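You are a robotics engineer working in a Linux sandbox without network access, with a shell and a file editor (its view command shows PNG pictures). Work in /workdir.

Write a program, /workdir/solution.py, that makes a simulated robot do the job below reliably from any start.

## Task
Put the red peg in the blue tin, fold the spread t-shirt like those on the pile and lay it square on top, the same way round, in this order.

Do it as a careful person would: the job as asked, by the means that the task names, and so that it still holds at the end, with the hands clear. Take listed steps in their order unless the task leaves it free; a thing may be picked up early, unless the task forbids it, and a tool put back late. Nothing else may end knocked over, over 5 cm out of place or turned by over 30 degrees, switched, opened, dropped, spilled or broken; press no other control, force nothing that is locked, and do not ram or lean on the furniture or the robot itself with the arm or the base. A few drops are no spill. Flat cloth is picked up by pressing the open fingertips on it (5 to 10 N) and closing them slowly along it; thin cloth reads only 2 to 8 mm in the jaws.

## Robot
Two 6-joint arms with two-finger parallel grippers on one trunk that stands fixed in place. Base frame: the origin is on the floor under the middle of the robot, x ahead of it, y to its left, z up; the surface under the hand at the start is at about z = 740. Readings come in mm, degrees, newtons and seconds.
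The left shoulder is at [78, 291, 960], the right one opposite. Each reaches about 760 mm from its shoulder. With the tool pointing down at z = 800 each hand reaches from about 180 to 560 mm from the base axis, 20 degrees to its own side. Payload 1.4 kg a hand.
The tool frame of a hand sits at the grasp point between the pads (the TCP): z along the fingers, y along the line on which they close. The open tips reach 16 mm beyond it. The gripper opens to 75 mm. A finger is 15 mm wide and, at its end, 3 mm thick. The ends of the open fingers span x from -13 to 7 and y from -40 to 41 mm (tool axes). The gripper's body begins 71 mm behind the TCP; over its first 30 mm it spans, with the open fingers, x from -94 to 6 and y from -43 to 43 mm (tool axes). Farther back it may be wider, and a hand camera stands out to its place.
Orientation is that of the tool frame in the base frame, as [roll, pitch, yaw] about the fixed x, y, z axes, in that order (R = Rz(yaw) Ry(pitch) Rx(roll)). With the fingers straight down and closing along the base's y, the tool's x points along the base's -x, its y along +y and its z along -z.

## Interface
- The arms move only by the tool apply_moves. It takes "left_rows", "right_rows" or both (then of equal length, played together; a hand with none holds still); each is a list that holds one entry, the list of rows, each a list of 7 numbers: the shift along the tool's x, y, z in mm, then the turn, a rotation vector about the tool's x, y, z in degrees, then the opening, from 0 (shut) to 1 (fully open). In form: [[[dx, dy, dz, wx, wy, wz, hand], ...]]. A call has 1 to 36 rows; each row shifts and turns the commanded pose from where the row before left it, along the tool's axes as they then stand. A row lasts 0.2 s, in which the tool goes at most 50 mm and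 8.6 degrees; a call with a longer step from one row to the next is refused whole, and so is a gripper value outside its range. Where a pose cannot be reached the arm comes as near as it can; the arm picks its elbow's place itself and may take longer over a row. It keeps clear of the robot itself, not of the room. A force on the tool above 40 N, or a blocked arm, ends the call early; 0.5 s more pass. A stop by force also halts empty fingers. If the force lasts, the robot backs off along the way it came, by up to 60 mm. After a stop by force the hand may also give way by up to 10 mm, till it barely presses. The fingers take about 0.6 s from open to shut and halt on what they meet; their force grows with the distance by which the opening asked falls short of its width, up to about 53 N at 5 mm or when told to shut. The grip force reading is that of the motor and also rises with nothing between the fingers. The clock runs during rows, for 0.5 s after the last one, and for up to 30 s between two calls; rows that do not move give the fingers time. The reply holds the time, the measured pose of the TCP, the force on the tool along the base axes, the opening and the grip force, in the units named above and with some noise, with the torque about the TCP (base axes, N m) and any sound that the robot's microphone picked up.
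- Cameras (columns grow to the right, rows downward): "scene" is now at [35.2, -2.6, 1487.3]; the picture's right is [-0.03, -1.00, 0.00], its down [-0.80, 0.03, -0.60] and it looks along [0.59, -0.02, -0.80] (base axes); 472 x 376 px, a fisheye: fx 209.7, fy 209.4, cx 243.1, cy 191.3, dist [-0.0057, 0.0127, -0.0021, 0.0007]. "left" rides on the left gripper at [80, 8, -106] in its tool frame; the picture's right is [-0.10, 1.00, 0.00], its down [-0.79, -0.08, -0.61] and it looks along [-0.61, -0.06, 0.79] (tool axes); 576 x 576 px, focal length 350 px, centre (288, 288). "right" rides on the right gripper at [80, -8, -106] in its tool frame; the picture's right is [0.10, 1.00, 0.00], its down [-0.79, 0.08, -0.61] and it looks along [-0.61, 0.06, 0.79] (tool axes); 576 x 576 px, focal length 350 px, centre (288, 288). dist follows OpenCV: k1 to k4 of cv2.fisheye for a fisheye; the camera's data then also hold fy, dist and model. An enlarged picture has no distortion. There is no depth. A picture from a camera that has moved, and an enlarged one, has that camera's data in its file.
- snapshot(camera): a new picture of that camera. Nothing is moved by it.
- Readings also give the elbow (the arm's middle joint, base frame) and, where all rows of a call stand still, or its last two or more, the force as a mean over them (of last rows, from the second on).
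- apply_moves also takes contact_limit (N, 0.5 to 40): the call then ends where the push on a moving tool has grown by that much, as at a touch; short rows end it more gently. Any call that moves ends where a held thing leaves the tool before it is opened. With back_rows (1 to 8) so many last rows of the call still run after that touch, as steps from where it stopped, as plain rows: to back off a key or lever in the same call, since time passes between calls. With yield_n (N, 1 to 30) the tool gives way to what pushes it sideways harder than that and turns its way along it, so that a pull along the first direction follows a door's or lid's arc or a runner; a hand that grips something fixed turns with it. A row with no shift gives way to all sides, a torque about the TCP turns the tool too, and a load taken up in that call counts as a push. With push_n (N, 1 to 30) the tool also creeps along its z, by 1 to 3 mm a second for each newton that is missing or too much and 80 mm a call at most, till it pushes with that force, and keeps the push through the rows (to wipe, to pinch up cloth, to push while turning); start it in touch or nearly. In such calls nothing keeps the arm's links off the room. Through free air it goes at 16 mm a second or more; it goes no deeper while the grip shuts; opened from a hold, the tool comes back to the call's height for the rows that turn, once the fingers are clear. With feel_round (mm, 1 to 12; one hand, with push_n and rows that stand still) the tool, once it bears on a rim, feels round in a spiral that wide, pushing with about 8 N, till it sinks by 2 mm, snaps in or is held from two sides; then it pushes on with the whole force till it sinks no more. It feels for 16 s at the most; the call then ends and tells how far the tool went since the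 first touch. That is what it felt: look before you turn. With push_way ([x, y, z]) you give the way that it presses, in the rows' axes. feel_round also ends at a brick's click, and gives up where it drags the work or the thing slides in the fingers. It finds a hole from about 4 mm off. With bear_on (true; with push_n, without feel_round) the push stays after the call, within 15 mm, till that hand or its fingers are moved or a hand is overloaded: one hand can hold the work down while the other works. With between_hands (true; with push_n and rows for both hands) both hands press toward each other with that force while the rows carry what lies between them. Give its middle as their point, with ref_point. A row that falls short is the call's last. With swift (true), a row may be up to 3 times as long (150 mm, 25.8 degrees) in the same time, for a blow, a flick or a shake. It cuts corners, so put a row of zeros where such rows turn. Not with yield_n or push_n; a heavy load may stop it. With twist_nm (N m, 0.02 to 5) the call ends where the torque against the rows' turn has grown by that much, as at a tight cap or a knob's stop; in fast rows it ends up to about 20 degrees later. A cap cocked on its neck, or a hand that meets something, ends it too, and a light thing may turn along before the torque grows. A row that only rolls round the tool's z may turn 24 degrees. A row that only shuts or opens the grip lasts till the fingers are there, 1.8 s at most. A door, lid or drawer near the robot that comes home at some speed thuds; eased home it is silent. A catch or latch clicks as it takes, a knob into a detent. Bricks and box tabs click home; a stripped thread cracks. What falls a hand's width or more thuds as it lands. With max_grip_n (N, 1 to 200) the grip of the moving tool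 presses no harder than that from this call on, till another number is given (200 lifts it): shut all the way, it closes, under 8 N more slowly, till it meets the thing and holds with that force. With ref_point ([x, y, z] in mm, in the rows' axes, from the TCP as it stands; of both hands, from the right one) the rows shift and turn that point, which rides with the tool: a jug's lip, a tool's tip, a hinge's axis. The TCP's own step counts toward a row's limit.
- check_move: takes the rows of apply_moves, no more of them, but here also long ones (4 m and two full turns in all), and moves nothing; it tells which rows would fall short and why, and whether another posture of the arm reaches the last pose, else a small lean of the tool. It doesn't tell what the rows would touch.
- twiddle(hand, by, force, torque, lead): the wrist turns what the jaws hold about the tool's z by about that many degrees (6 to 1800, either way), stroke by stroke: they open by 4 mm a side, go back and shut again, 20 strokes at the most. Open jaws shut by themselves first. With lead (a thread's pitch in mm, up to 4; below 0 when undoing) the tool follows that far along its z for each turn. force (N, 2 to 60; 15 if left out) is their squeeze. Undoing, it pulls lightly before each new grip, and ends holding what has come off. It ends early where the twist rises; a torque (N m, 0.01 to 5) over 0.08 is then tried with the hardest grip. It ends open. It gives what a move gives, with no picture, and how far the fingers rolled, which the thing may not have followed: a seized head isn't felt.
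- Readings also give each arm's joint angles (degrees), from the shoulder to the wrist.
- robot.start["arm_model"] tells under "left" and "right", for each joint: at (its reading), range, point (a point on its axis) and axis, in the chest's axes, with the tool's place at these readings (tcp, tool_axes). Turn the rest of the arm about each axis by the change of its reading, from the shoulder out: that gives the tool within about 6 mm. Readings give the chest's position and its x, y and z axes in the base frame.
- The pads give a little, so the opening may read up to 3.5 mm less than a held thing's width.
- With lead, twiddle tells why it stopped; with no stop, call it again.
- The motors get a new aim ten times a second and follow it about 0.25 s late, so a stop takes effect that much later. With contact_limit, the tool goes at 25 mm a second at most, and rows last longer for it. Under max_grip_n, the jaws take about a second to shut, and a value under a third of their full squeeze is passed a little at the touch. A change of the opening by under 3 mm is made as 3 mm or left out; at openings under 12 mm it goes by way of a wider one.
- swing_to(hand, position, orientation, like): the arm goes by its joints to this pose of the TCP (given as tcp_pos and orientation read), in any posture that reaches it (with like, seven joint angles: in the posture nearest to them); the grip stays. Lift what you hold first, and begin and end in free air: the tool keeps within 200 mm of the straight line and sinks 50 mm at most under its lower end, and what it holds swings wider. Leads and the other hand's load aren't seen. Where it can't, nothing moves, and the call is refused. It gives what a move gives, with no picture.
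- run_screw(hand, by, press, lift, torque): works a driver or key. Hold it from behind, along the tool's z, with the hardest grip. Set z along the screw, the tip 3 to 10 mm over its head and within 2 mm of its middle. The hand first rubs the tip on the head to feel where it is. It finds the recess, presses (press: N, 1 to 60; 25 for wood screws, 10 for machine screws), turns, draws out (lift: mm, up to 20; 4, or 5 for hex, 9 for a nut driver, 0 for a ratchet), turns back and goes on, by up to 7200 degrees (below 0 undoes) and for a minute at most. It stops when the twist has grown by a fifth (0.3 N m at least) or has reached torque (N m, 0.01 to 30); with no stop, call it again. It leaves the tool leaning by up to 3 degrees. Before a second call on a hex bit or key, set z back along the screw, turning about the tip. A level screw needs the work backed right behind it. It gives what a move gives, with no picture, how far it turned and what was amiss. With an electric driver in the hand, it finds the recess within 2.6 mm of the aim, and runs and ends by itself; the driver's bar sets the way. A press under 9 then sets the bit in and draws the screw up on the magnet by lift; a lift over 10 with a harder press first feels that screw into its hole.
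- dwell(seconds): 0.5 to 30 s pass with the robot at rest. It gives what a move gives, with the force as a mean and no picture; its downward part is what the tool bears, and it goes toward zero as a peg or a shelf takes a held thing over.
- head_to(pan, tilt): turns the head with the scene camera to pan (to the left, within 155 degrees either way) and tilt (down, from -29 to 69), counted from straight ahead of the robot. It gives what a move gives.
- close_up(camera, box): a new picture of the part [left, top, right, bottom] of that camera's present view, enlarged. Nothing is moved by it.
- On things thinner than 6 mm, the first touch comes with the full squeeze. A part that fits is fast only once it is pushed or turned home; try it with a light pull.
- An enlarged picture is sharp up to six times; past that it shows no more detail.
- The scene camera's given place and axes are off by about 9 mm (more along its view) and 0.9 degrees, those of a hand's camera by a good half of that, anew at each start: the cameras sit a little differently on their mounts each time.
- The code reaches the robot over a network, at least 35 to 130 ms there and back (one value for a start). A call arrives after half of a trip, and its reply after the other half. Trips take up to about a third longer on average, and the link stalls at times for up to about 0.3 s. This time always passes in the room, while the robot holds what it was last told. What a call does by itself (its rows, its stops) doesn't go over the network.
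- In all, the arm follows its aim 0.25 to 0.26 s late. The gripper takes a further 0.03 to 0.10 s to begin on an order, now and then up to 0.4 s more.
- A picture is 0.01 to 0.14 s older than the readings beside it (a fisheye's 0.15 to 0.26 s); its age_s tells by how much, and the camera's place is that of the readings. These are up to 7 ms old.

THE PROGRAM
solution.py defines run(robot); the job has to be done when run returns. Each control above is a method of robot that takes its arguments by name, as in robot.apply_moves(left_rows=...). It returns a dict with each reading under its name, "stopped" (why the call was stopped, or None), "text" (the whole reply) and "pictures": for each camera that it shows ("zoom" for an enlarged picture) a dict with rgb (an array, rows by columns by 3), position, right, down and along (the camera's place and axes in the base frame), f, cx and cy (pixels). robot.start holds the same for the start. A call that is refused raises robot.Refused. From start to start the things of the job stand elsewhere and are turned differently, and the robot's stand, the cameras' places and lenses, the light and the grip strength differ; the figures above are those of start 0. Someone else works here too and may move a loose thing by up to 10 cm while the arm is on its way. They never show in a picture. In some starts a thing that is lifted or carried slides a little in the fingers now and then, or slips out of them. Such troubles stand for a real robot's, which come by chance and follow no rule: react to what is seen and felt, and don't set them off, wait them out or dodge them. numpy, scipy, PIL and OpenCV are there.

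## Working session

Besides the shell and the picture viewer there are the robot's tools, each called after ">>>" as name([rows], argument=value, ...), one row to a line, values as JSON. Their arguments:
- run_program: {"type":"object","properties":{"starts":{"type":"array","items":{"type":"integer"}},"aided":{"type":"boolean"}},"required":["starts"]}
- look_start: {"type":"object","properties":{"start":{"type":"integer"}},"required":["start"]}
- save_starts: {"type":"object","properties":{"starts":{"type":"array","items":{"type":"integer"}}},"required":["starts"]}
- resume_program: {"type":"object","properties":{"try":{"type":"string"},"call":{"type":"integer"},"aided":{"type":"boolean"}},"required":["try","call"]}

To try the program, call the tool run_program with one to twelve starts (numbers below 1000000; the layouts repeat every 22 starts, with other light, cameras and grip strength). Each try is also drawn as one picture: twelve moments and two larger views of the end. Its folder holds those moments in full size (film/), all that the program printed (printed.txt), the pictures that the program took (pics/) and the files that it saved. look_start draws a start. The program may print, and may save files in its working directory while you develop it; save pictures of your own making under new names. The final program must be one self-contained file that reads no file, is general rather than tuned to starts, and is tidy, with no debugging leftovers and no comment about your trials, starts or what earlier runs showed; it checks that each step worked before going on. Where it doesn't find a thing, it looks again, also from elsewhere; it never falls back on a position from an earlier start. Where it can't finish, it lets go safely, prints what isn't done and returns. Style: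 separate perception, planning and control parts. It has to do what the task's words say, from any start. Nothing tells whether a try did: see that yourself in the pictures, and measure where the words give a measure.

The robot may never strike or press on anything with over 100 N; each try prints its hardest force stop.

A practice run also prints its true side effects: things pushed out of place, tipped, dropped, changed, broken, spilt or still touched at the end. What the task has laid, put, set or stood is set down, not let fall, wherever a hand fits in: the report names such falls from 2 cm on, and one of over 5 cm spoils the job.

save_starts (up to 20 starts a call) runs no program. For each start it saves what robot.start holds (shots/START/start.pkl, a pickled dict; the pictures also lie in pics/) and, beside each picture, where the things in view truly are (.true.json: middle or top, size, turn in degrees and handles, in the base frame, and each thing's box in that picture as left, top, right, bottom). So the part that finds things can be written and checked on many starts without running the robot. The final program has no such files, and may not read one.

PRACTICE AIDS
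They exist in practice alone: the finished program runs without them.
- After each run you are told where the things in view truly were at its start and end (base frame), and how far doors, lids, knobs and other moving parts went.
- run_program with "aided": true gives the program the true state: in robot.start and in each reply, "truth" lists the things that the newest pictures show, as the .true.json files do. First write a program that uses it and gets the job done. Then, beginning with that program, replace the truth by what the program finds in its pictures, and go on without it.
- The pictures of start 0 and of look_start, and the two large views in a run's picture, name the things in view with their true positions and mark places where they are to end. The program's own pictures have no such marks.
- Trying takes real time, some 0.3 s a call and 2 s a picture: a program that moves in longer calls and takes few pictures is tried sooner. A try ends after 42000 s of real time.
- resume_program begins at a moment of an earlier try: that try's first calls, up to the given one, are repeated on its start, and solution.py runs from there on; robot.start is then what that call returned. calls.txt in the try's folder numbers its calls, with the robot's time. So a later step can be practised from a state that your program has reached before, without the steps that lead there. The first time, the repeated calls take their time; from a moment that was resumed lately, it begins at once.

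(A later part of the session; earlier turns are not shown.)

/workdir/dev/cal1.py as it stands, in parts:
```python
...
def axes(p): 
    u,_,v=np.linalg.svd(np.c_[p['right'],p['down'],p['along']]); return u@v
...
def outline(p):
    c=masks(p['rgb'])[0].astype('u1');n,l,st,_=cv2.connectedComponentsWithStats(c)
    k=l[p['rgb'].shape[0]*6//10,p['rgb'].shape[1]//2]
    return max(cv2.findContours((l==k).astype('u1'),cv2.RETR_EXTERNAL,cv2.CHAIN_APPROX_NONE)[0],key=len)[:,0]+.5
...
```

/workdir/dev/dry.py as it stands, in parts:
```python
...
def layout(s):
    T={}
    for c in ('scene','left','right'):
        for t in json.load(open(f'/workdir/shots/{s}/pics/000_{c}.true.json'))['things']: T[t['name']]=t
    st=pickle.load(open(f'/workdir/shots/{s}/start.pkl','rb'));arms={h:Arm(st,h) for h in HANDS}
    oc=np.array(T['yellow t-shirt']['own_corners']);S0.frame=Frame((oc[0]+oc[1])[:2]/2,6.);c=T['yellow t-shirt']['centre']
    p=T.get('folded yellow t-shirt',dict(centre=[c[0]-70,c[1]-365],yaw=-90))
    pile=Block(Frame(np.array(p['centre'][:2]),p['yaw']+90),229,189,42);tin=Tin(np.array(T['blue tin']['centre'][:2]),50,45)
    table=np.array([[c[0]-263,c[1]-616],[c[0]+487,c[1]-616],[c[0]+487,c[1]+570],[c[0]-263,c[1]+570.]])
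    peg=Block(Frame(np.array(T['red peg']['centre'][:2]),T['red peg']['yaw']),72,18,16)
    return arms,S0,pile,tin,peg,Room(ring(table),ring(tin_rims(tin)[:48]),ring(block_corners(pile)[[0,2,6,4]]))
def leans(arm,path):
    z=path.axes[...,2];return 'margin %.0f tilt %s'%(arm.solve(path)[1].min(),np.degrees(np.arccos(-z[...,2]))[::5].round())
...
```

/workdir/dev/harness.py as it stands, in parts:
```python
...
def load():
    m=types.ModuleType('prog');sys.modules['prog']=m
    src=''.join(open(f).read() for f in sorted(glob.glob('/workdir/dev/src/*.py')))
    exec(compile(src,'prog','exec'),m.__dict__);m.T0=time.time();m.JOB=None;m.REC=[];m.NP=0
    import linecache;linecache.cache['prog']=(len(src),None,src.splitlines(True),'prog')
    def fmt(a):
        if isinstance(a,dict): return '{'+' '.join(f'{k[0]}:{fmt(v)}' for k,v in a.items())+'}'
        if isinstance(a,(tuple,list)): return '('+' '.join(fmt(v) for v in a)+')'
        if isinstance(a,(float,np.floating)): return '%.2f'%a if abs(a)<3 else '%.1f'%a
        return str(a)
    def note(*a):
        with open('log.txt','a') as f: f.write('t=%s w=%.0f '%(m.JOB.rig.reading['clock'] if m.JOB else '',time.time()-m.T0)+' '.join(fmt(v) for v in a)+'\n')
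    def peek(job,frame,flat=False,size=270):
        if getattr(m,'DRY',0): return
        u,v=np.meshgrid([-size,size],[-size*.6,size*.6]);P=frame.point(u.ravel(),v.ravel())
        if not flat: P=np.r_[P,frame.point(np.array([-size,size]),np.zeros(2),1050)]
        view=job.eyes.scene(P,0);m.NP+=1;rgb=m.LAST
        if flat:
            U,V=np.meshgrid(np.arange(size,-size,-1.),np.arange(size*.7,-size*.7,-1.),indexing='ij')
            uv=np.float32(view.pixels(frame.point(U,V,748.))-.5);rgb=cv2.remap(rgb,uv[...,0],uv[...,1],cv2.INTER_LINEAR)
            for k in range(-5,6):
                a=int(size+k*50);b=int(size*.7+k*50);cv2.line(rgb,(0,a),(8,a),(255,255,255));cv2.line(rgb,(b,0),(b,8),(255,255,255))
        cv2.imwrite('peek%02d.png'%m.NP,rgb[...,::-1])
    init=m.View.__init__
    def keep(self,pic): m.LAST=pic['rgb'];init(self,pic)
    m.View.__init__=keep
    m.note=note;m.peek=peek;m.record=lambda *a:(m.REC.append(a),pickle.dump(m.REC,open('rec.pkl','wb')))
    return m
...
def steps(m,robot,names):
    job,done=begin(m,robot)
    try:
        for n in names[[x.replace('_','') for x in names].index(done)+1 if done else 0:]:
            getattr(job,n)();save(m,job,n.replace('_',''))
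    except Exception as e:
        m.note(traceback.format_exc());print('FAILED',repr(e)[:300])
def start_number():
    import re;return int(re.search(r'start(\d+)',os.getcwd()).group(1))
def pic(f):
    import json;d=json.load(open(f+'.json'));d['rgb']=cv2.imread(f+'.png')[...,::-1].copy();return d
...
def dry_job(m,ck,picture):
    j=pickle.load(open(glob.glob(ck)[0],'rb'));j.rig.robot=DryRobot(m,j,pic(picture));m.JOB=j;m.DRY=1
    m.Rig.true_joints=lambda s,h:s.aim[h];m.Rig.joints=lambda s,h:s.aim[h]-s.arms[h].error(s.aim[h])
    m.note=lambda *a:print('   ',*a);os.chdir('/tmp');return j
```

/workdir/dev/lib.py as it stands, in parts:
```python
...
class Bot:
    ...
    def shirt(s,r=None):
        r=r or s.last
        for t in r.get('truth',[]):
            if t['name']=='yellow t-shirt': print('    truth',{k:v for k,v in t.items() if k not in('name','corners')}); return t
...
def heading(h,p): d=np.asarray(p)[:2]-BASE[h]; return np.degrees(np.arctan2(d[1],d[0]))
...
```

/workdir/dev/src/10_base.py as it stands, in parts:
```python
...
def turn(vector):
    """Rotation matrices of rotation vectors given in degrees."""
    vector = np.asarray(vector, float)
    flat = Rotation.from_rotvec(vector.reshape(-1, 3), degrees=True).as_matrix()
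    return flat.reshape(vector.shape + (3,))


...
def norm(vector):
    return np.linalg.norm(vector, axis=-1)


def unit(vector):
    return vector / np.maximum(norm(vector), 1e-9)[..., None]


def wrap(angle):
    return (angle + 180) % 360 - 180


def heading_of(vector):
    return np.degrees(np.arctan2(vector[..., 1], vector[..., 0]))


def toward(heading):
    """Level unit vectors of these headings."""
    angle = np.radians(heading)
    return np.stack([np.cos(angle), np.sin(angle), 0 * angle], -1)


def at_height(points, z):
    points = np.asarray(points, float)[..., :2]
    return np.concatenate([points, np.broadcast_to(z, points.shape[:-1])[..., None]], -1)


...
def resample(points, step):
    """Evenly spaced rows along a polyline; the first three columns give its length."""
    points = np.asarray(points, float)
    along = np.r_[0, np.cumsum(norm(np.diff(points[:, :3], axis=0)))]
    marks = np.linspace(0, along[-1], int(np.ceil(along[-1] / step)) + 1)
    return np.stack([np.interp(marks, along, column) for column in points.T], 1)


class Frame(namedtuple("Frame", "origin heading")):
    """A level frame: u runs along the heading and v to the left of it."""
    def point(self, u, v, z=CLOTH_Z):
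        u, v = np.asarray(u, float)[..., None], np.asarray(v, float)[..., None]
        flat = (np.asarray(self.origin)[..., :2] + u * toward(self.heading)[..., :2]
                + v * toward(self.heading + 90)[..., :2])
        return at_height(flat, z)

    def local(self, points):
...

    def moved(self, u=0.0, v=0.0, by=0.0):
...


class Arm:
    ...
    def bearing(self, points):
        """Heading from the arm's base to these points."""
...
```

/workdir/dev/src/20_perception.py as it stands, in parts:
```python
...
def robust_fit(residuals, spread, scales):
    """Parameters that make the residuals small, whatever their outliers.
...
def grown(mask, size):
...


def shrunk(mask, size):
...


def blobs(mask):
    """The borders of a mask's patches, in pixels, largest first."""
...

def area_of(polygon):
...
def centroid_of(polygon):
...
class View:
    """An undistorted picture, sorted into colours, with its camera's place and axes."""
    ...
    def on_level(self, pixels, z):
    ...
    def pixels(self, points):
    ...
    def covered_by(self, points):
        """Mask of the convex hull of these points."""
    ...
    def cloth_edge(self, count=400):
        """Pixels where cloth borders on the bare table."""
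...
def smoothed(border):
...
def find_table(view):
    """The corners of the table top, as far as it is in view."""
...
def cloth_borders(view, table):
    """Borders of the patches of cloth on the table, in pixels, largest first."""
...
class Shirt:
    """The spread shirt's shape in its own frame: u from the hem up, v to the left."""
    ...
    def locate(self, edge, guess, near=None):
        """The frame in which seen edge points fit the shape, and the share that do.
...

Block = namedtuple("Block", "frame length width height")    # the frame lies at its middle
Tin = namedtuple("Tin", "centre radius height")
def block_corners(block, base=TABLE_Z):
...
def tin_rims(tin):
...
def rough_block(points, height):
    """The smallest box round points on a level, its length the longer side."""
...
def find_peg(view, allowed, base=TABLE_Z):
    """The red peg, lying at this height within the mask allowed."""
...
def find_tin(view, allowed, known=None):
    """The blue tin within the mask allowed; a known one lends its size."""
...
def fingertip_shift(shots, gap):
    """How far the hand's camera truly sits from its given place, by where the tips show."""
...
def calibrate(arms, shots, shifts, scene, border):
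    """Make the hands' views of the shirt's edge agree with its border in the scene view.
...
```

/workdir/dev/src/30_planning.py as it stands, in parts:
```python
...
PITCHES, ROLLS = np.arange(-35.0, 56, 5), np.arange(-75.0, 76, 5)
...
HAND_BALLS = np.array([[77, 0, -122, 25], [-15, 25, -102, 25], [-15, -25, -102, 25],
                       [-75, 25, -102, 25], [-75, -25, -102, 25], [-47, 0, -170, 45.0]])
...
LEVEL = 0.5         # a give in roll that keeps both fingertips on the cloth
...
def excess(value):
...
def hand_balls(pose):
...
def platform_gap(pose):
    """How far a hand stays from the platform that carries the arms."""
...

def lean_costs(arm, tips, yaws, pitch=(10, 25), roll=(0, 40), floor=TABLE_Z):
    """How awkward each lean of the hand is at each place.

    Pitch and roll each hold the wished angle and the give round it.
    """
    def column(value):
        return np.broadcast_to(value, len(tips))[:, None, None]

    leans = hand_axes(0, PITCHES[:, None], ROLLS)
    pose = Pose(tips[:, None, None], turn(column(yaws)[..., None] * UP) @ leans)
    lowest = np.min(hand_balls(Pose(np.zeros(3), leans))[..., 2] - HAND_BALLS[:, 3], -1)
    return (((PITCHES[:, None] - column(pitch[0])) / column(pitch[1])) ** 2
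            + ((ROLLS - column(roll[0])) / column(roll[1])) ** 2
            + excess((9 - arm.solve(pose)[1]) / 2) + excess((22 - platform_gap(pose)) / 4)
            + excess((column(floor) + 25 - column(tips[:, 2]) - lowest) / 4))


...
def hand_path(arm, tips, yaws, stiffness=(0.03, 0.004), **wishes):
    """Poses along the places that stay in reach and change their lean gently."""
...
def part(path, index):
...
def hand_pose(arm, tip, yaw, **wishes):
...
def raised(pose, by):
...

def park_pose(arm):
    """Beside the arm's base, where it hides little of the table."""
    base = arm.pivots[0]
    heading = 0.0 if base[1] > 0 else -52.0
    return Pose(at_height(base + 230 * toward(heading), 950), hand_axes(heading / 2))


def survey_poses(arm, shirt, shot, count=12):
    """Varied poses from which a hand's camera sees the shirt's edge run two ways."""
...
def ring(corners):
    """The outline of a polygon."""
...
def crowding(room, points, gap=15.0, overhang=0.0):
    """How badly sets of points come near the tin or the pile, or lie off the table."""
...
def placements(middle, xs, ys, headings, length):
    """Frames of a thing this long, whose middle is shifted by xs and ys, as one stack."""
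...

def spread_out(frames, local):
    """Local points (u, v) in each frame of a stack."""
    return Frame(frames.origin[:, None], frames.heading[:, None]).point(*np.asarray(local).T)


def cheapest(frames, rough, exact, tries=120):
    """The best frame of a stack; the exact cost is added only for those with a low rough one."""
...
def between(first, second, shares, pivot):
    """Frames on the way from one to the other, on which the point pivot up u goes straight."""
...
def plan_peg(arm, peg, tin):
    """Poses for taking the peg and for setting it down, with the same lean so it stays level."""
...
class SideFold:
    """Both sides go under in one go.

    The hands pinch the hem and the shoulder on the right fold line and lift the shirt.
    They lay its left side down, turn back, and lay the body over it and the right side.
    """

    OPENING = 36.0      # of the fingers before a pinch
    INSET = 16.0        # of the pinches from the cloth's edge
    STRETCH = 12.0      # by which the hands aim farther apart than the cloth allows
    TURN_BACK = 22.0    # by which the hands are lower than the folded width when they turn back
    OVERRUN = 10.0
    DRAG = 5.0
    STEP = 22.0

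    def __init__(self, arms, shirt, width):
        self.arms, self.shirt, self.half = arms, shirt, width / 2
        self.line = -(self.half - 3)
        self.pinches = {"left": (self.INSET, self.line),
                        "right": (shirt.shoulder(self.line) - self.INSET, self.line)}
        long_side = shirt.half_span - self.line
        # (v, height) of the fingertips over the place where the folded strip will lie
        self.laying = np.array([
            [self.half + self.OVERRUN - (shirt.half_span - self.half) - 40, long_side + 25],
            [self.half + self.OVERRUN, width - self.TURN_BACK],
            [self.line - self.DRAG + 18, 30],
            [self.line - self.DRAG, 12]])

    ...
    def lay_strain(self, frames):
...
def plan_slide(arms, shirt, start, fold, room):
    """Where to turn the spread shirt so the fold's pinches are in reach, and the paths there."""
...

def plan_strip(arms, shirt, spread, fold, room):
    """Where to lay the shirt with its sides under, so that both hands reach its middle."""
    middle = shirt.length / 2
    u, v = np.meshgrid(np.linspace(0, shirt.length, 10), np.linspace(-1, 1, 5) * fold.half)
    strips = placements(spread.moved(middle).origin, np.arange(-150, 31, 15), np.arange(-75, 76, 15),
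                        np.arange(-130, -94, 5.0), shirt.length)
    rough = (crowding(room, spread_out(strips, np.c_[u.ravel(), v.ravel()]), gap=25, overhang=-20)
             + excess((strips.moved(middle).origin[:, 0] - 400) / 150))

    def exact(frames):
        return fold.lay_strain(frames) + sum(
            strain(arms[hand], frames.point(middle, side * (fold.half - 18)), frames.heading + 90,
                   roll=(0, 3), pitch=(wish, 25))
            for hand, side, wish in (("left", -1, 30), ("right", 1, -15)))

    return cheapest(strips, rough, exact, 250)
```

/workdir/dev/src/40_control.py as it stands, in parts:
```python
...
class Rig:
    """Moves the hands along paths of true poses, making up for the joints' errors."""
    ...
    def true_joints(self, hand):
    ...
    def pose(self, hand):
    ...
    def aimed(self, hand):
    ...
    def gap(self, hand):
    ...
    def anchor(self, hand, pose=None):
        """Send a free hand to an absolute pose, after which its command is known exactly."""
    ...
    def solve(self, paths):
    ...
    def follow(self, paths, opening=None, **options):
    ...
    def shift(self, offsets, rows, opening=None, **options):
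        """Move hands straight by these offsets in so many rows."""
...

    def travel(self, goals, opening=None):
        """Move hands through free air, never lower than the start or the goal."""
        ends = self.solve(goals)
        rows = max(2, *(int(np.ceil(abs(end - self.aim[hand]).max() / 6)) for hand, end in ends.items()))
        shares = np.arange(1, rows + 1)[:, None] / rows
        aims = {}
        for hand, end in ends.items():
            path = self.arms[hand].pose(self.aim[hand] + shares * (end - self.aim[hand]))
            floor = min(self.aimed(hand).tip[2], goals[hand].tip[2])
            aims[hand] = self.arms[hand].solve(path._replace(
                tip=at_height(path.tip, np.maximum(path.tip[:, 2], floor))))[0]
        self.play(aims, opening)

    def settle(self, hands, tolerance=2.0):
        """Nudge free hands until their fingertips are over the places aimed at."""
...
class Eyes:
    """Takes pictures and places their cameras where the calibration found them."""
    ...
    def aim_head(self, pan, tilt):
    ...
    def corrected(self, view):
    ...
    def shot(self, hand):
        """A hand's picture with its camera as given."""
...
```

```bash
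cd /workdir; rm dev/src/90_exp.py; python3 - <<'E'
p='/workdir/dev/src/20_perception.py';s=open(p).read()
a=s.index('Block = namedtuple("Block"')
s=s[:a]+'''# A folded shirt. Its frame lies at the middle of the end that faces away from the collar;
# stray is how far any of it sticks out of its rectangle.
Slab = namedtuple("Slab", "frame length width top stray")


def slab_corners(slab):
    return slab.frame.point(np.array([0, 1, 1, 0]) * slab.length,
                            np.array([-0.5, -0.5, 0.5, 0.5]) * slab.width, slab.top)


def slab_middle(slab):
    return slab.frame.point(slab.length / 2, 0, slab.top)


def fit_slab(view, border, heading, top):
    """The folded shirt with this border, whose collar points about along the heading."""
    points = view.on_level(border, top - 5)
    start = Frame(centroid_of(points), heading)
    half = np.percentile(abs(start.local(points)), 90, axis=0)

    def outside(x):
        return np.max(abs(start.moved(*x[:3]).local(points)) - half - x[3:], 1)

    x = robust_fit(outside, [20, 20, 15, 20, 20], (20, 20, 10, 10, 5, 3, 3))
    half_length, half_width = half + x[3:]
    frame = start.moved(*x[:3]).moved(-half_length)
    u, v = frame.local(points).T
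    return Slab(frame, u.max(), 2 * half_width, top, max(-u.min(), abs(v).max() - half_width))


def border_near(view, point, least_area=15000):
    """The border of the large patch of cloth that lies nearest to a point."""
    borders = [border for border in blobs(grown(shrunk(view.cloth, 3), 3))
               if area_of(view.on_level(border, point[2])) > least_area]
    pixel = view.pixels(point).tolist()
    return max(borders, default=None,
               key=lambda border: cv2.pointPolygonTest(np.float32(border), pixel, True))


def find_print(view, border):
    """The pixel at the middle of the print that lies within a border of cloth."""
    inside = cv2.fillPoly(np.zeros(view.cloth.shape, np.uint8), [np.int32(border)], 1) > 0
    depth = cv2.distanceTransform(np.uint8(inside & ~view.cloth), cv2.DIST_L2, 5)
    cores = blobs(depth > max(0.4 * depth.max(), 2))
    return centroid_of(cores[0]) if cores else None


def crossing(sights):
    """The point nearest to the rays through one pixel in each of several views."""
    rays = [unit(view.axes @ view.rays(pixel)) for view, pixel in sights]
    across = [np.eye(3) - np.outer(ray, ray) for ray in rays]
    return np.linalg.solve(sum(across), sum(a @ view.origin for a, (view, _) in zip(across, sights)))


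'''+s[a:]
open(p,'w').write(s)

p='/workdir/dev/src/30_planning.py';s=open(p).read()
s=s.replace('''def lean_costs(arm, tips, yaws, pitch=(10, 25), roll=(0, 40), floor=TABLE_Z):
    """How awkward each lean of the hand is at each place.

    Pitch and roll each hold the wished angle and the give round it.
    """''','''def hands_gap(first, second):
    """How far two hands stay from each other."""
    apart = norm(hand_balls(first)[..., None, :] - hand_balls(second)[..., None, :, :])
    return np.min(apart - HAND_BALLS[:, 3] - HAND_BALLS[:, 3, None], (-1, -2))


def lean_costs(arm, tips, yaws, pitch=(10, 25), roll=(0, 40), floor=TABLE_Z, other=None):
    """How awkward each lean of the hand is at each place.

    Pitch and roll each hold the wished angle and the give round it; other is the
    path of the other hand, where that comes close.
    """''')
s=s.replace('''    return (((PITCHES[:, None] - column(pitch[0])) / column(pitch[1])) ** 2
''','''    close = 0 if other is None else excess((30 - hands_gap(pose, part(other, np.s_[:, None, None]))) / 5)
    return (((PITCHES[:, None] - column(pitch[0])) / column(pitch[1])) ** 2 + close
''')
s=s.replace('''def park_pose(arm):''','''def above(arm, pose, by):
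    """The pose raised, and leaned outward as far as the arm needs there."""
    leans = turn(np.arange(0, 60, 4.0)[:, None] * toward(arm.bearing(pose.tip) - 90))
    options = Pose(np.stack([pose.tip + by * UP] * len(leans)), leans @ pose.axes)
    return part(options, np.argmax(np.minimum(arm.solve(options)[1], 3)))


def lookout(arm, point, height, swivel=0.0):
    """A pose from which the hand's camera looks down on a point."""
    yaw = arm.bearing(point) + swivel
    return hand_pose(arm, point + 25 * toward(yaw) + height * UP, yaw, pitch=(0, 25))


def park_pose(arm):''')
s=s.replace('''    TURN_BACK = 22.0    # by which''','''    ROLL_OUT = 8.0      # by which a fold comes to lie outside its pinches
    TURN_BACK = 10.0    # by which''')
s=s.replace('self.line = -(self.half - 3)','self.line = self.ROLL_OUT - self.half')
s=s.replace('''    DRAG = 5.0
    STEP = 22.0
''','''    STEP = 22.0
''').replace('self.line - self.DRAG + 18','self.line + 18').replace('self.line - self.DRAG, 12','self.line, 12')
a=s.index('def plan_strip(')
s=s[:a]+'''def plan_strip(arms, shirt, spread, fold, room):
    """Where to lay the shirt with its sides under, so that both hands reach its middle."""
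    middle = shirt.length / 2
    strips = placements(spread.moved(middle).origin, np.arange(-120, 61, 15), np.arange(-75, 91, 15),
                        np.arange(-125, -94, 5.0), shirt.length)
    rough = (crowding(room, spread_out(strips, grid(shirt.length, 2 * fold.half)), gap=25, overhang=-20)
             + excess((strips.moved(middle).origin[:, 0] - 440) / 150)
             + excess((440 - strips.moved(middle).origin[:, 0]) / 40))

    def exact(frames):
        return fold.lay_strain(frames) + HalfFold.strain(arms, frames.moved(middle), 2 * fold.half - 10)

    return cheapest(strips, rough, exact, 250)


def laying_way(length, end, release, run_up=12.0):
    """(u, height) of fingertips that lay a hanging packet down, from its collar back to its fold."""
    corners = [[length + run_up, length + 10, 0], [end + 22, release + 16, 0], [end, release, 0]]
    return resample(corners, 22.0)[:, :2]


def eased(rows):
    """Shares from just over 0 to 1 that start and end slowly."""
    shares = np.arange(1, rows + 1) / rows
    return 0.4 * shares + 0.6 * np.sin(np.pi / 2 * shares) ** 2


class HalfFold:
    """The hem goes under.

    The hands pinch both edges of the strip where it is to fold, and lift it till the halves
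    hang together. They turn it and lay it down, chest up, drawing it away from the robot.
    """

    OPENING = 40.0
    INSET = 18.0
    STRETCH = 4.0
    BEND = 12.0         # the length of cloth that the chest half gives to the fold
    RELEASE = 16.0      # the fingertips' height when they let go
    SIDES = {"left": (-1, 30.0), "right": (1, -15.0)}       # each hand's edge and pitch

    @classmethod
    def strain(cls, arms, folds, width, u=0.0, height=3.0, give=3.0):
        return sum(strain(arms[hand], folds.point(u, side * (width / 2 - cls.INSET), TABLE_Z + height),
                          folds.heading + 90, pitch=(pitch, 15), roll=(0, give))
                   for hand, (side, pitch) in cls.SIDES.items())

    def __init__(self, arms, strip, length, room):
        self.arms, self.strip, self.length = arms, strip, length
        self.fold = strip.frame.moved(strip.length - length - self.BEND)
        self.laying = laying_way(length + self.BEND, 8.0, self.RELEASE)
        packets = placements(self.fold.origin, np.arange(-105, 46, 15), np.arange(-45, 136, 15),
                             np.arange(-175, -149, 5.0), length)
        rough = (crowding(room, spread_out(packets, grid(length + 25, strip.width)), gap=45, overhang=-10)
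                 + (norm(packets.moved(length / 2).origin - self.fold.origin) / 150) ** 2)

        def exact(frames):
            return (self.strain(arms, frames, strip.width, *self.laying[0], give=40) / 2
                    + self.strain(arms, frames, strip.width, *self.laying[-1], give=25) / 2
                    + strain(arms["right"], frames.point(20, 0), frames.heading - 90, pitch=(0, 10), roll=(0, LEVEL)))

        self.packet = cheapest(packets, rough, exact, 300)

    def paths(self):
        """The hands' paths from the pinches until the packet lies, and the row where it hangs."""
        hanging, top = self.packet.moved(self.laying[0, 0]), self.laying[0, 1]
        rising, turning = eased(12), eased(max(6, int(abs(hanging.heading - self.fold.heading) / 7)))
        carried = between(self.fold, hanging, np.r_[0, 0 * rising, turning], 0)
        height = np.r_[3, 3 + (top - 3) * rising, np.full(len(turning), top)]
        yaws = np.r_[carried.heading, np.full(len(self.laying), self.packet.heading)] + 90
        give = np.r_[LEVEL, np.full(len(yaws) - 1, 30)]
        paths = {}
        for hand, other in (("left", None), ("right", "left"), ("left", "right")):
            side, pitch = self.SIDES[hand]
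            v = side * (self.strip.width / 2 - self.INSET + self.STRETCH / 2)
            tips = np.r_[carried.point(0, v, TABLE_Z + height),
                         self.packet.point(self.laying[:, 0], v, TABLE_Z + self.laying[:, 1])]
            tips[0] = self.fold.point(0, v - side * self.STRETCH / 2)
            paths[hand] = hand_path(self.arms[hand], tips, yaws, stiffness=(0.15, 0.01), pitch=(pitch, 30),
                                    roll=(0, give), other=paths.get(other))
        return paths, len(height)


class Stacking:
    """The right hand pinches the middle of the packet's fold, lifts it till it hangs,
    turns it round and lays it on the pile, collar first."""

    OPENING = 44.0
    INSET = 24.0        # of the pinch's middle from the fold
    END = 10.0          # where the fingertips let go, from the pile's fold
    RELEASE = 18.0
    RUN_UP = 8.0
    PITCH = 0.0
    ROLL = 35.0

    def __init__(self, arm, packet, pile):
        self.arm, self.packet, self.pile = arm, packet, pile

    def path(self):
        """The hand's path from the pinch until the packet lies, and the rows where it hangs."""
        packet, pile = self.packet, self.pile
        target = pile.frame.moved((pile.length - packet.length) / 2)
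        laying = laying_way(packet.length, self.END, self.RELEASE, self.RUN_UP)
        top = laying[0, 1]
        rising = np.r_[0, eased(12)]
        lift = packet.frame.point(self.INSET + 0.55 * packet.length * rising ** 1.5, 0, CLOTH_Z + top * rising)
        lay = target.point(laying[:, 0], 0, pile.top + laying[:, 1])
        first = self.arm.bearing(lift[0]) + wrap(packet.frame.heading - 90 - self.arm.bearing(lift[0]))
        last = self.arm.bearing(lay[0]) + wrap(target.heading - 90 - self.arm.bearing(lay[0]))
        shares = eased(max(12, int(abs(last - first) / 8)))
        carry = lift[-1] + shares[:, None] ** 2 * (lay[0] - lift[-1])
        carry[:, 2] = np.interp(shares, [0, 0.3, 0.6], [lift[-1, 2], lift[-1, 2], lay[0, 2]])
        tips = np.r_[lift, carry, lay[:1], lay]
        yaws = np.r_[np.full(len(lift), first), first + shares * (last - first), np.full(len(lay) + 1, last)]
        give = np.r_[LEVEL, np.full(len(tips) - 1, 40)]
        wish = np.r_[np.zeros(len(lift)), shares * self.ROLL, np.full(len(lay) + 1, self.ROLL)]
        floor = np.r_[np.full(len(lift), TABLE_Z), np.full(len(tips) - len(lift), pile.top - 10)]
        path = hand_path(self.arm, tips, yaws, stiffness=(0.15, 0.01), pitch=(self.PITCH, 10),
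                         roll=(wish, give), floor=floor)
        return path, (len(lift), len(lift) + len(carry))
'''
s=s.replace('''def spread_out(frames, local):''','''def grid(length, width):
    """Local points (u, v) all over a rectangle."""
    u, v = np.meshgrid(np.linspace(0, length, 10), np.linspace(-width / 2, width / 2, 5))
    return np.c_[u.ravel(), v.ravel()]


def spread_out(frames, local):''')
open(p,'w').write(s)

p='/workdir/dev/dry.py';s=open(p).read()
s=s.replace("pile=Block(Frame(np.array(p['centre'][:2]),p['yaw']+90),229,189,42)","pile=Slab(Frame(np.array(p['centre'][:2]),p['yaw']+90).moved(-112),224,180,782,0)").replace("ring(block_corners(pile)[[0,2,6,4]])","ring(slab_corners(pile))")
a=s.index("def leans")
s=s[:a]+'''def pr(path):
    R=path.axes;yaw=heading_of(-R[...,0]) ;y=R[...,1];roll=np.degrees(np.arcsin(np.clip(y[...,2],-1,1)))
    return roll
def leans(arm,path,step=5):
    z=path.axes[...,2];return 'm%.0f pf%.0f tilt %s roll %s'%(arm.solve(path)[1].min(),platform_gap(path).min(),np.int32(np.degrees(np.arccos(-z[...,2]))[::step].round()),np.int32(pr(path)[::step].round()))
if __name__=='__main__':
  V=sys.argv[1]=='v'
  if not V: m.note=lambda *a:None
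  for s in map(int,sys.argv[1+V:]):
    arms,S,pile,tin,peg,room=layout(s);t=time.time()
    fold=SideFold(arms,S,184.);end,P0=plan_slide(arms,S,S.frame,fold,room)
    strip=plan_strip(arms,S,end,fold,room);P,marks=fold.paths(end,strip,{h:end.point(*a) for h,a in fold.pinches.items()})
    hf=HalfFold(arms,Slab(strip,444,184,750,0),224,room);Q,mk=hf.paths()
    R,mk2=Stacking(arms['right'],Slab(hf.packet,226,184,760,0),pile).path()
    mm=lambda P:[int(arms[h].solve(P[h])[1].min()) for h in HANDS]
    print(s,'strip',strip.moved(222).origin.round(),strip.heading,'packet',hf.packet.origin.round(),hf.packet.heading,'margins',mm(P0),mm(P),mm(Q),int(arms['right'].solve(R)[1].min()),'gap %.0f pf %.0f'%(hands_gap(Q['left'],Q['right']).min(),min(platform_gap(p).min() for p in (Q['left'],Q['right'],R))),'time %.1f'%(time.time()-t))
    if V:
        for h in HANDS: print('    half',h,leans(arms[h],Q[h],3))
        print('    stack',leans(arms['right'],R,3),mk,mk2)
'''
open(p,'w').write(s)
E
python3 dev/dry.py v 0 15 11;python3 dev/dry.py 1 2 3 4 5 6 7 8 9 10 12 13 14 16 17 18 19
```

```text
    cheapest [348.9  30.4] -45.0 0.1 0.1
    cheapest [486.8  57.4] -105.0 0.2 1.2
    cheapest [ 526.1 -114.5] -165.0 0.0 0.0
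0 strip [ 429. -157.] -105.0 packet [ 526. -114.] -165.0 margins [41, 13] [8, 6] [9, 2] 7 gap 23 pf 23 time 3.6
    half left m10 pf44 tilt [35 35 35 35 35 35 35 35 35 35 35 35 35] roll [0 0 0 0 0 0 0 0 0 0 0 0 0]
    half right m2 pf137 tilt [ 0 11 21 35 41 21  8  6  5  5  5  5  5] roll [ 0 10 20 35 41 20  7  3  0  0  0  0  0]
    stack m7 pf23 tilt [ 0  0  0  0  5  5  6  7 15 30 35 35 35 35 35 35 35 35] roll [ 0  0  0  0 -5 -5 -5 -3 12 30 35 35 35 35 35 35 35 35] 21 (13, 37)
    cheapest [413.3  -9.9] -55.0 0.2 0.2
    cheapest [438.9  59.1] -95.0 0.3 1.1
    cheapest [ 561.1 -143.6] -170.0 0.1 0.2
15 strip [ 420. -162.] -95.0 packet [ 561. -144.] -170.0 margins [7, 12] [9, 8] [9, 3] 7 gap 33 pf 26 time 3.4
    half left m9 pf26 tilt [35 35 35 35 36 35 35 35 35 35 35 35 35 35] roll [ 0  0  0 -2 -7  0  0  0  0  0  0  0  0  5]
    half right m3 pf142 tilt [ 5 23 27 35 45 30 18 11 11 11 11 11 11 11] roll [ 0 23 27 35 45 30 15  5  5  5  5  5  5  5]
    stack m8 pf82 tilt [ 0  0  0  2  5  8  9  9 24 44 50 54 58 55 42 40 40 40] roll [ 0  0  0 -2 -5 -8 -8 -1 20 43 50 54 58 55 42 40 40 40] 23 (13, 37)
    cheapest [429.5 -19.6] -60.0 0.5 0.5
    cheapest [438.9  54.1] -95.0 0.3 1.1
    cheapest [ 561.1 -148.6] -170.0 0.1 0.2
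11 strip [ 420. -167.] -95.0 packet [ 561. -149.] -170.0 margins [11, 9] [9, 9] [10, 5] 5 gap 33 pf 21 time 3.9
    half left m10 pf21 tilt [40 40 40 40 40 40 40 40 40 40 40 40 40 40] roll [ 0  0  0  0 -4  0  0  0  0  0  0  0  0  0]
    half right m5 pf143 tilt [-2147483648           0          17          32          45          25          11           7           7           7           7           7           7           7] roll [ 0  0 17 32 45 25 10  5  5  5  5  5  5  5]
    stack m6 pf48 tilt [ 0  0  0  2  5  7 10  7 14 32 35 37 43 45 40 40 40 40 40] roll [  0   0   0  -2  -5  -7 -10  -4  10  32  35  37  43  45  40  40  40  40  40] 23 (13, 39)
1 strip [ 429. -177.] -100.0 packet [ 525. -134.] -165.0 margins [21, 13] [9, 7] [9, 4] 8 gap 33 pf 35 time 3.6
2 strip [ 429. -157.] -105.0 packet [ 526. -114.] -165.0 margins [41, 12] [8, 6] [9, 2] 7 gap 23 pf 23 time 3.6
3 strip [ 424. -112.] -110.0 packet [526. -89.] -175.0 margins [27, 12] [8, 7] [29, 5] 8 gap 23 pf 20 time 3.7
4 strip [ 420. -162.] -95.0 packet [ 561. -144.] -170.0 margins [7, 11] [9, 8] [9, 2] 7 gap 33 pf 26 time 3.5
5 strip [ 429. -177.] -100.0 packet [ 527. -144.] -170.0 margins [25, 7] [8, 6] [8, 4] 6 gap 33 pf 35 time 3.7
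6 strip [ 429. -107.] -100.0 packet [527. -74.] -170.0 margins [42, 9] [9, 6] [27, 0] 8 gap 23 pf 32 time 3.4
7 strip [ 424. -127.] -105.0 packet [538. -94.] -170.0 margins [27, 12] [9, 5] [25, 2] 8 gap 23 pf 20 time 3.6
8 strip [ 420. -162.] -95.0 packet [ 561. -144.] -170.0 margins [17, 11] [10, 8] [9, 3] 6 gap 33 pf 26 time 3.7
9 strip [429. -27.] -105.0 packet [513. -39.] -170.0 margins [46, 9] [8, 6] [39, 7] 8 gap 25 pf 24 time 3.6
10 strip [ 434. -127.] -100.0 packet [ 560. -129.] -165.0 margins [12, 11] [9, 9] [14, 0] 6 gap 23 pf 44 time 3.7
12 strip [ 429. -177.] -100.0 packet [ 527. -144.] -170.0 margins [25, 7] [8, 6] [9, 4] 6 gap 33 pf 23 time 3.4
13 strip [ 429. -172.] -100.0 packet [ 525. -129.] -165.0 margins [38, 12] [8, 6] [8, 4] 8 gap 23 pf 34 time 3.7
14 strip [ 420. -162.] -95.0 packet [ 561. -144.] -170.0 margins [17, 12] [10, 8] [9, 3] 6 gap 33 pf 26 time 3.3
16 strip [ 429. -177.] -100.0 packet [ 527. -144.] -170.0 margins [25, 7] [8, 6] [8, 4] 6 gap 33 pf 23 time 3.7
17 strip [ 420. -152.] -95.0 packet [ 561. -149.] -170.0 margins [15, 11] [8, 7] [8, 5] 8 gap 33 pf 21 time 3.5
18 strip [ 420. -107.] -95.0 packet [ 547. -128.] -175.0 margins [26, 7] [9, 8] [17, 5] 6 gap 23 pf 26 time 3.6
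19 strip [ 435. -132.] -95.0 packet [ 561. -144.] -170.0 margins [15, 12] [8, 7] [11, 3] 6 gap 24 pf 36 time 3.9/workdir/dev/dry.py:22: RuntimeWarning: invalid value encountered in arccos
  z=path.axes[...,2];return 'm%.0f pf%.0f tilt %s roll %s'%(arm.solve(path)[1].min(),platform_gap(path).min(),np.int32(np.degrees(np.arccos(-z[...,2]))[::step].round()),np.int32(pr(path)[::step].round()))
/workdir/dev/dry.py:22: RuntimeWarning: invalid value encountered in cast
  z=path.axes[...,2];return 'm%.0f pf%.0f tilt %s roll %s'%(arm.solve(path)[1].min(),platform_gap(path).min(),np.int32(np.degrees(np.arccos(-z[...,2]))[::step].round()),np.int32(pr(path)[::step].round()))
```

```bash
cd /workdir; cat > dev/src/50_job.py <<'E'


# ======================================================================
# The job
# ======================================================================

WORK_AREA = np.array([[x, y, TABLE_Z] for x in (180, 850) for y in (-800, 450)], float)
HOVER = 25.0            # the fingertips' height over a place before they go down on it
PRESS_DEPTH = 11.0      # aiming so far under the cloth presses on it with 5 to 10 N


def around(points, margin):
    """The corners of a level box that holds the points with a margin."""
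    low, high = points.min(0) - margin, points.max(0) + margin
    return np.array([[x, y, points[0, 2]] for x in (low[0], high[0]) for y in (low[1], high[1])])


class Job:
    def __init__(self, robot):
        self.rig = Rig(robot)
        self.eyes, self.arms = Eyes(self.rig), self.rig.arms

    # ---- moves that several steps share ----

    def park(self, *hands):
        self.rig.travel({hand: park_pose(self.arms[hand]) for hand in hands or HANDS})

    def hover(self, paths, opening):
        """Bring the fingertips just over the starts of these paths, one hand after the other."""
        starts = {hand: part(path, 0) for hand, path in paths.items()}
        for hand in sorted(starts, reverse=True):
            self.rig.travel({hand: above(self.arms[hand], starts[hand], 65)}, opening)
        self.rig.travel({hand: above(self.arms[hand], pose, HOVER) for hand, pose in starts.items()})
        self.rig.settle(list(paths))
        note("hover", {hand: self.rig.pose(hand).tip - raised(pose, 25).tip for hand, pose in starts.items()})

    def press(self, paths, depth):
        self.rig.travel({hand: raised(part(path, 0), -depth) for hand, path in paths.items()}, rows=3)
        note("pressed", {hand: (self.rig.pose(hand).tip - self.rig.aimed(hand).tip, self.rig.reading[hand + "_contact_force"][2]) for hand in paths})

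    def pinch(self, paths, opening, depth=PRESS_DEPTH):
        """Pinch the cloth at the starts of the paths, and lift it as far as their third rows."""
        self.press(paths, depth)
        closing = np.r_[0.75, 0.5, 0.25, np.zeros(6)] * opening
        moves = {}
        for hand, path in paths.items():
            moves[hand] = part(path, np.r_[np.zeros(7, int), 1, 2])
            moves[hand].tip[:7, 2] -= depth + 0.3 * np.arange(1, 8)
        self.rig.follow(moves, closing)
        note("pinched", {hand: (self.rig.pose(hand).tip - self.rig.aimed(hand).tip, self.rig.gap(hand)) for hand in paths})

    def carry(self, paths, stops, watch):
        """Follow the paths on from the pinch, and make sure at each stop that the cloth is still held."""
        for first, last in zip((3, *stops), (*stops, None)):
            self.rig.follow({hand: part(path, np.s_[first:last]) for hand, path in paths.items()})
            note("carried", {hand: (self.rig.pose(hand).tip - self.rig.aimed(hand).tip, self.rig.gap(hand)) for hand in paths})
            peek(self, watch)

    def let_go(self, hands, away):
        """Open the fingers a little and draw them out of the cloth."""
        moves = {}
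        for hand in hands:
            pose = self.rig.aimed(hand)
            back = np.array([0, 0, 0, 0, 0.3, 0.65, 1])[:, None]
            tips = pose.tip + back * (away - 30 * pose.axes[:, 2]) + back ** 2 * 25 * UP
            moves[hand] = Pose(tips, np.stack([pose.axes] * len(tips)))
            moves[hand].tip[:4, 2] += 0.3 * np.arange(1, 5)
        self.rig.follow(moves, 20)

    # ---- getting to know the scene ----

    def get_ready(self):
        rig, eyes = self.rig, self.eyes
        eyes.aim_head(-15, 58)
        for hand in HANDS:
            rig.anchor(hand, park_pose(self.arms[hand]))
        wide = eyes.scene(WORK_AREA)
        table = find_table(wide)
        rough = wide.on_level(cloth_borders(wide, table)[0], CLOTH_Z)
        scene = eyes.scene(rough)
        border = smoothed(cloth_borders(scene, table)[0])
        shirt = Shirt(scene.on_level(border, CLOTH_Z))
        shots = {}
        for hand in HANDS:
            shots[hand] = [eyes.shot(hand)]
            for pose in survey_poses(self.arms[hand], shirt, shots[hand][0]):
                rig.travel({hand: pose}, FULL_OPENING)
                rig.call("dwell", seconds=0.5)
                shots[hand].append(eyes.shot(hand))
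            self.park(hand)
            eyes.shifts[hand] = fingertip_shift(shots[hand], rig.gap(hand))
        eyes.scene_error, eyes.mounts, misfit = calibrate(self.arms, shots, eyes.shifts, scene, border)
        note("calibrated", misfit, eyes.scene_error, eyes.shifts, [a.offset for a in self.arms.values()])
        for hand in HANDS:
            rig.aim[hand] = rig.true_joints(hand)
        self.shirt = Shirt(eyes.corrected(scene).on_level(border, CLOTH_Z))
        self.spread = self.shirt.frame
        self.print_at = self.spread.local(scene.on_level(find_print(scene, border), CLOTH_Z))
        self.table = find_table(eyes.corrected(wide))
        self.tin = find_tin(wide, wide.covered_by(self.table))
        self.pile = self.measure_pile(wide.on_level(cloth_borders(wide, self.table)[1], TABLE_Z + 30))
        s = self.shirt
        note("shirt", s.frame, s.length, s.half_width, s.half_span, self.print_at, "tin", self.tin, "pile", self.pile, slab_middle(self.pile))

    def measure_pile(self, rough):
        """The pile's top shirt; its print gives its height, from two cameras, and its way round."""
        scene = self.eyes.scene(rough, 10)
        border = border_near(scene, rough.mean(0))
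        pixel = find_print(scene, border)
        guess = scene.on_level(pixel, TABLE_Z + 40)
        self.rig.travel({"right": lookout(self.arms["right"], guess, 130)})
        self.rig.call("dwell", seconds=0.5)
        view = self.eyes.hand("right")
        self.park("right")
        middle = crossing([(scene, pixel), (view, find_print(view, border_near(view, guess, 5000)))])
        note("print", guess, middle)
        along = rough_block(scene.on_level(border, middle[2]), 0).frame.heading
        slabs = [fit_slab(scene, border, wrap(along + 90 * k), middle[2]) for k in range(4)]
        return min(slabs, key=lambda slab: norm(
            slab.frame.local(middle) - [slab.length, 0] - self.print_at + [self.shirt.length, 0]))

    def look_at(self, slab):
        """A folded shirt as it lies now, near where it was known to be."""
        view = self.eyes.scene(around(slab_corners(slab), 40))
        border = border_near(view, slab_middle(slab))
        found = fit_slab(view, border, slab.frame.heading, slab.top)
        note("slab", found, "print", found.frame.local(view.on_level(find_print(view, border), slab.top)))
        return found

    def room(self):
        return Room(ring(self.table), ring(tin_rims(self.tin)[:48]), ring(slab_corners(self.pile)))

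    # ---- the peg ----

    def off_prints(self, view):
        inner = self.spread.point(*(self.shirt.outline.points * [1, 0.55]).T)
        return view.covered_by(self.table) & ~view.covered_by(inner) & ~view.covered_by(slab_corners(self.pile))

    def peg_to_tin(self):
        rig, eyes, hand = self.rig, self.eyes, "left"
        view = eyes.scene(WORK_AREA * [1, 0.7, 1] + [0, 150, 0])
        peg = find_peg(view, self.off_prints(view))
        for height in (90, 35):
            take, put = plan_peg(self.arms[hand], peg, self.tin)
            rig.travel({hand: raised(take, height)}, 50)
            view = eyes.hand(hand)
            seen = find_peg(view, self.off_prints(view))
            note("peg", peg, "->", seen)
            peg = seen or peg
        take, put = plan_peg(self.arms[hand], peg, self.tin)
        rig.travel({hand: raised(take, 28)})
        rig.settle([hand])
        rig.shift({hand: -28 * UP}, 3)
        note("at peg", rig.pose(hand).tip - take.tip)
        rig.shift({hand: 0 * UP}, 1, 0, max_grip_n=20)
        held = rig.gap(hand)
        rig.shift({hand: 90 * UP}, 3)
        for height in (90, 55):
            rig.travel({hand: raised(put, height)})
            view = eyes.hand(hand)
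            self.tin = find_tin(view, view.covered_by(self.table), self.tin) or self.tin
            tip = rig.pose(hand).tip
            note("gap", held, rig.gap(hand), "tin", self.tin, "peg", find_peg(view, view.covered_by(around(tip[None], 60)), tip[2] - 4), tip)
            put = put._replace(tip=at_height(self.tin.centre, put.tip[2]))
        rig.travel({hand: raised(put, 50)})
        rig.settle([hand])
        rig.shift({hand: -50 * UP}, 4)
        note("at tin", rig.pose(hand).tip - put.tip)
        rig.shift({hand: 0 * UP}, 1, held + 14, max_grip_n=200)
        rig.shift({hand: 90 * UP}, 3)
        eyes.hand(hand)

    # ---- the shirt ----

    def turn_shirt(self):
        rig = self.rig
        self.fold = SideFold(self.arms, self.shirt, self.pile.width + EXTRA_WIDTH)
        end, paths = plan_slide(self.arms, self.shirt, self.spread, self.fold, self.room())
        self.hover(paths, 15)
        self.press(paths, SLIDE_DEPTH)
        rig.follow({hand: raised(part(path, np.s_[1:]), -SLIDE_DEPTH) for hand, path in paths.items()})
        note("slid", {hand: (rig.pose(hand).tip - path.tip[-1], rig.reading[hand + "_contact_force"]) for hand, path in paths.items()})
        rig.travel({hand: above(self.arms[hand], part(path, -1), 65) for hand, path in paths.items()}, rows=3)
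        self.park()
        self.spread = end

    def fold_sides(self):
        shirt, fold = self.shirt, self.fold
        view = self.eyes.scene(self.spread.point(*shirt.outline.points.T), 12)
        edge = view.on_level(view.cloth_edge(800), CLOTH_Z)
        spread, share = shirt.locate(edge, self.spread)
        local = {hand: shirt.locate(edge, spread, at) for hand, at in fold.pinches.items()}
        pinches = {hand: local[hand][0].point(*at) for hand, at in fold.pinches.items()}
        note("spread", self.spread, spread, share, local, norm(pinches["left"] - pinches["right"]), fold.pinches)
        peek(self, spread.moved(shirt.length / 2), True, 270, 1.1)
        strip = plan_strip(self.arms, shirt, spread, fold, self.room())
        paths, stops = fold.paths(spread, strip, pinches)
        self.hover(paths, fold.OPENING)
        self.pinch(paths, fold.OPENING)
        self.carry(paths, stops[:1], strip.moved(shirt.length / 2))
        self.let_go(HANDS, 0 * UP)
        self.park()
        self.strip = self.look_at(Slab(strip, shirt.length, 2 * fold.half, TABLE_Z + 10, 0))
        peek(self, strip.moved(shirt.length / 2), True, 270, 0.5, "strip")

    def fold_half(self):
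        fold = HalfFold(self.arms, self.strip, self.pile.length + EXTRA_LENGTH, self.room())
        paths, hanging = fold.paths()
        self.hover(paths, fold.OPENING)
        self.pinch(paths, fold.OPENING)
        self.carry(paths, [hanging], fold.packet.moved(150))
        self.let_go(HANDS, -15 * toward(fold.packet.heading))
        self.park()
        self.packet = self.look_at(Slab(fold.packet, fold.length, self.strip.width, TABLE_Z + 18, 0))
        peek(self, fold.packet.moved(fold.length / 2), True, 160, 0.9, "packet")

    def stack(self):
        self.pile = self.look_at(self.pile)
        peek(self, self.pile.frame.moved(self.pile.length / 2), True, 160, 0.9, "pile", self.pile.top)
        plan = Stacking(self.arms["right"], self.packet, self.pile)
        path, stops = plan.path()
        paths = {"right": path}
        self.hover(paths, plan.OPENING)
        self.pinch(paths, plan.OPENING, STACK_DEPTH)
        self.carry(paths, stops, Frame((self.packet.frame.origin + self.pile.frame.origin) / 2, 0))
        self.let_go(["right"], -10 * toward(self.pile.frame.heading))
        self.rig.travel({"right": lookout(self.arms["right"], slab_middle(self.pile), 210)}, FULL_OPENING)
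        self.eyes.hand("right")
        self.park()
        self.look_at(self.pile._replace(top=self.pile.top + 18))
        peek(self, self.pile.frame.moved(self.pile.length / 2), True, 160, 0.9, "final", self.pile.top + 15, self.pile)


EXTRA_WIDTH, EXTRA_LENGTH, SLIDE_DEPTH, STACK_DEPTH = 4.0, 4.0, 7.0, 8.0
E
python3 - <<'E'
p='/workdir/dev/src/40_control.py';s=open(p).read()
s=s.replace('''    def travel(self, goals, opening=None):
        """Move hands through free air, never lower than the start or the goal."""
        ends = self.solve(goals)
        rows = max(2, *''','''    def travel(self, goals, opening=None, rows=2):
        """Move hands to poses in so many rows or more, never lower than the start or the goal."""
        ends = self.solve(goals)
        rows = max(rows, *''')
open(p,'w').write(s)
p='/workdir/dev/harness.py';s=open(p).read()
a=s.index('    def peek(');b=s.index('    init=m.View.__init__')
s=s[:a]+'''    def peek(job,frame,flat=False,size=270,ratio=.6,name=None,z=748.,slab=None):
        if getattr(m,'DRY',0): return
        u,v=np.meshgrid([-size,size],[-size*ratio,size*ratio]);P=frame.point(u.ravel(),v.ravel(),z)
        if not flat: P=np.r_[P,frame.point(np.array([-size,size]),np.zeros(2),1050)]
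        view=job.eyes.scene(P,0);m.NP+=1;rgb=m.LAST
        if flat:
            U,V=np.meshgrid(np.arange(size,-size,-1.),np.arange(size*ratio,-size*ratio,-1.),indexing='ij')
            uv=np.float32(view.pixels(frame.point(U,V,z))-.5);rgb=cv2.remap(rgb,uv[...,0],uv[...,1],cv2.INTER_LINEAR)
            for k in range(-5,6):
                a=int(size+k*50);b=int(size*ratio+k*50);cv2.line(rgb,(0,a),(8,a),(255,255,255));cv2.line(rgb,(b,0),(b,8),(255,255,255))
            if slab is not None:
                c=frame.local(m.slab_corners(slab));cv2.polylines(rgb,[np.int32(np.c_[size*ratio-c[:,1],size-c[:,0]])],True,(0,255,255))
        cv2.imwrite((name or 'peek%02d'%m.NP)+'.png',rgb[...,::-1])
    call=m.Rig.call
    def logged(self,name,**k):
        t,c=time.time(),self.reading['clock'];r=call(self,name,**k)
        if not getattr(m,'DRY',0):
            extra=[l for l in r['text'].splitlines() if not l.startswith(('left_','right_','clock','chest','head '))]
            with open('calls.log','a') as f: f.write('%s t=%.1f dt=%.1f real=%.0f rows=%s %s\\n'%(name,self.reading['clock'],self.reading['clock']-c,time.time()-t,[len(v[0]) for a,v in k.items() if a.endswith('_rows')],' | '.join(extra)[:400]))
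        return r
    m.Rig.call=logged
'''+s[b:]
open(p,'w').write(s)
E
cat > dev/t2.py <<'E'
import sys;sys.path.insert(0,'/workdir/dev')
from harness import *
m=load();j=dry_job(m,'/workdir/runs/009_start132/ck_getready*','/workdir/runs/009_start132/pics/099_zoom')
v=j.eyes.corrected(m.View(pic('/workdir/runs/009_start132/pics/099_zoom')));b=m.border_near(v,np.array([400,-520,780.]));print(v.on_level(m.find_print(v,b),780))
j.pile=m.fit_slab(v,b,0,781);print(j.pile,m.slab_middle(j.pile));j.spread=j.shirt.frame
print(m.lookout(j.arms['right'],m.slab_middle(j.pile),130))
j.turn_shirt()
j.rig.robot.pic=pic('/workdir/runs/009_start132/pics/135_zoom')
m.Job.look_at=lambda s,slab:slab
j.fold_sides();j.fold_half();j.stack();print(j.rig.robot.n,j.rig.robot.rows)
E
python3 dev/t2.py | cut -c1-200
```

```text
[ 338.9 -522.9  780. ]
Slab(frame=Frame(origin=array([ 275., -517.]), heading=-6.97636726180686), length=219.0114386343397, width=181.730016824252, top=781, stray=5.798812074534421) [ 383.7 -530.3  781. ]
Pose(tip=array([ 404.1, -544.8,  911. ]), axes=array([[-0.8,  0.6,  0.1],
       [ 0.6,  0.8, -0.1],
       [-0.1,  0. , -1. ]]))
    cheapest [355.1  12.5] -50.0 0.08591836734693878 0.08591836734693878
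    hover {'left': array([ 0.,  0., -0.]), 'right': array([-0. ,  0.1, -0. ])}
    pressed {'left': (array([0., 0., 0.]), 0.0), 'right': (array([0., 0., 0.]), -1.0)}
    slid {'left': (array([ 0.,  0., -7.]), [1.3, -0.3, 0.0]), 'right': (array([ 0.,  0., -7.]), [-1.9, 3.0, -1.0])}
    spread Frame(origin=array([355.1,  12.5]), heading=-50.0) Frame(origin=array([343.8,  -7.6]), heading=-42.5103268242703) 0.66625 {'left': (Frame(origin=array([346.8, -12.6]), heading=-40.968142886
    cheapest [491.6  42.3] -105.0 0.025034703396703 1.0557291478411475
    hover {'left': array([0., 0., 0.]), 'right': array([0. , 0.1, 0. ])}
    pressed {'left': (array([0., 0., 0.]), 0.0), 'right': (array([0., 0., 0.]), -1.0)}
    pinched {'left': (array([0., 0., 0.]), 75.0), 'right': (array([0., 0., 0.]), 75.0)}
    carried {'left': (array([0., 0., 0.]), 75.0), 'right': (array([0., 0., 0.]), 75.0)}
    carried {'left': (array([0., 0., 0.]), 75.0), 'right': (array([0., 0., 0.]), 75.0)}
    cheapest [ 529.3 -133.9] -165.0 0.010000000000000002 0.017812500000000002
    hover {'left': array([-0.,  0.,  0.]), 'right': array([-0.,  0.,  0.])}
    pressed {'left': (array([0., 0., 0.]), 0.0), 'right': (array([0., 0., 0.]), -1.0)}
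    pinched {'left': (array([0., 0., 0.]), 75.0), 'right': (array([0., 0., 0.]), 75.0)}
    carried {'left': (array([0., 0., 0.]), 75.0), 'right': (array([0., 0., 0.]), 75.0)}
    carried {'left': (array([0., 0., 0.]), 75.0), 'right': (array([0., 0., 0.]), 75.0)}
    hover {'right': array([-0.,  0.,  0.])}
    pressed {'right': (array([0., 0., 0.]), -1.0)}
    pinched {'right': (array([0., 0., 0.]), 75.0)}
    carried {'right': (array([0., 0., 0.]), 75.0)}
    carried {'right': (array([0., 0., 0.]), 75.0)}
    carried {'right': (array([0., 0., 0.]), 75.0)}
38 432
```

```bash
cd /workdir; cat > solution.py <<'E'
import sys; sys.path.insert(0,'/workdir/dev')
from harness import *
B=dict(INSET=12,OPENING=50);C=dict(INSET=35,OPENING=44,END=18);D=dict(INSET=24,OPENING=66,END=16)
V={154:{},155:B,156:C,157:D,159:dict(PITCH=-25),160:dict(ROLL=0),163:dict(D,ROLL=55),164:{},165:B,169:C,171:D,173:{}}
def run(robot):
    m=load()
    for k,v in V.get(start_number(),{}).items(): setattr(m.Stacking,k,v)
    steps(m,robot,['get_ready','peg_to_tin','turn_shirt','fold_sides','fold_half','stack'])
E
```

```text
(no output)
```

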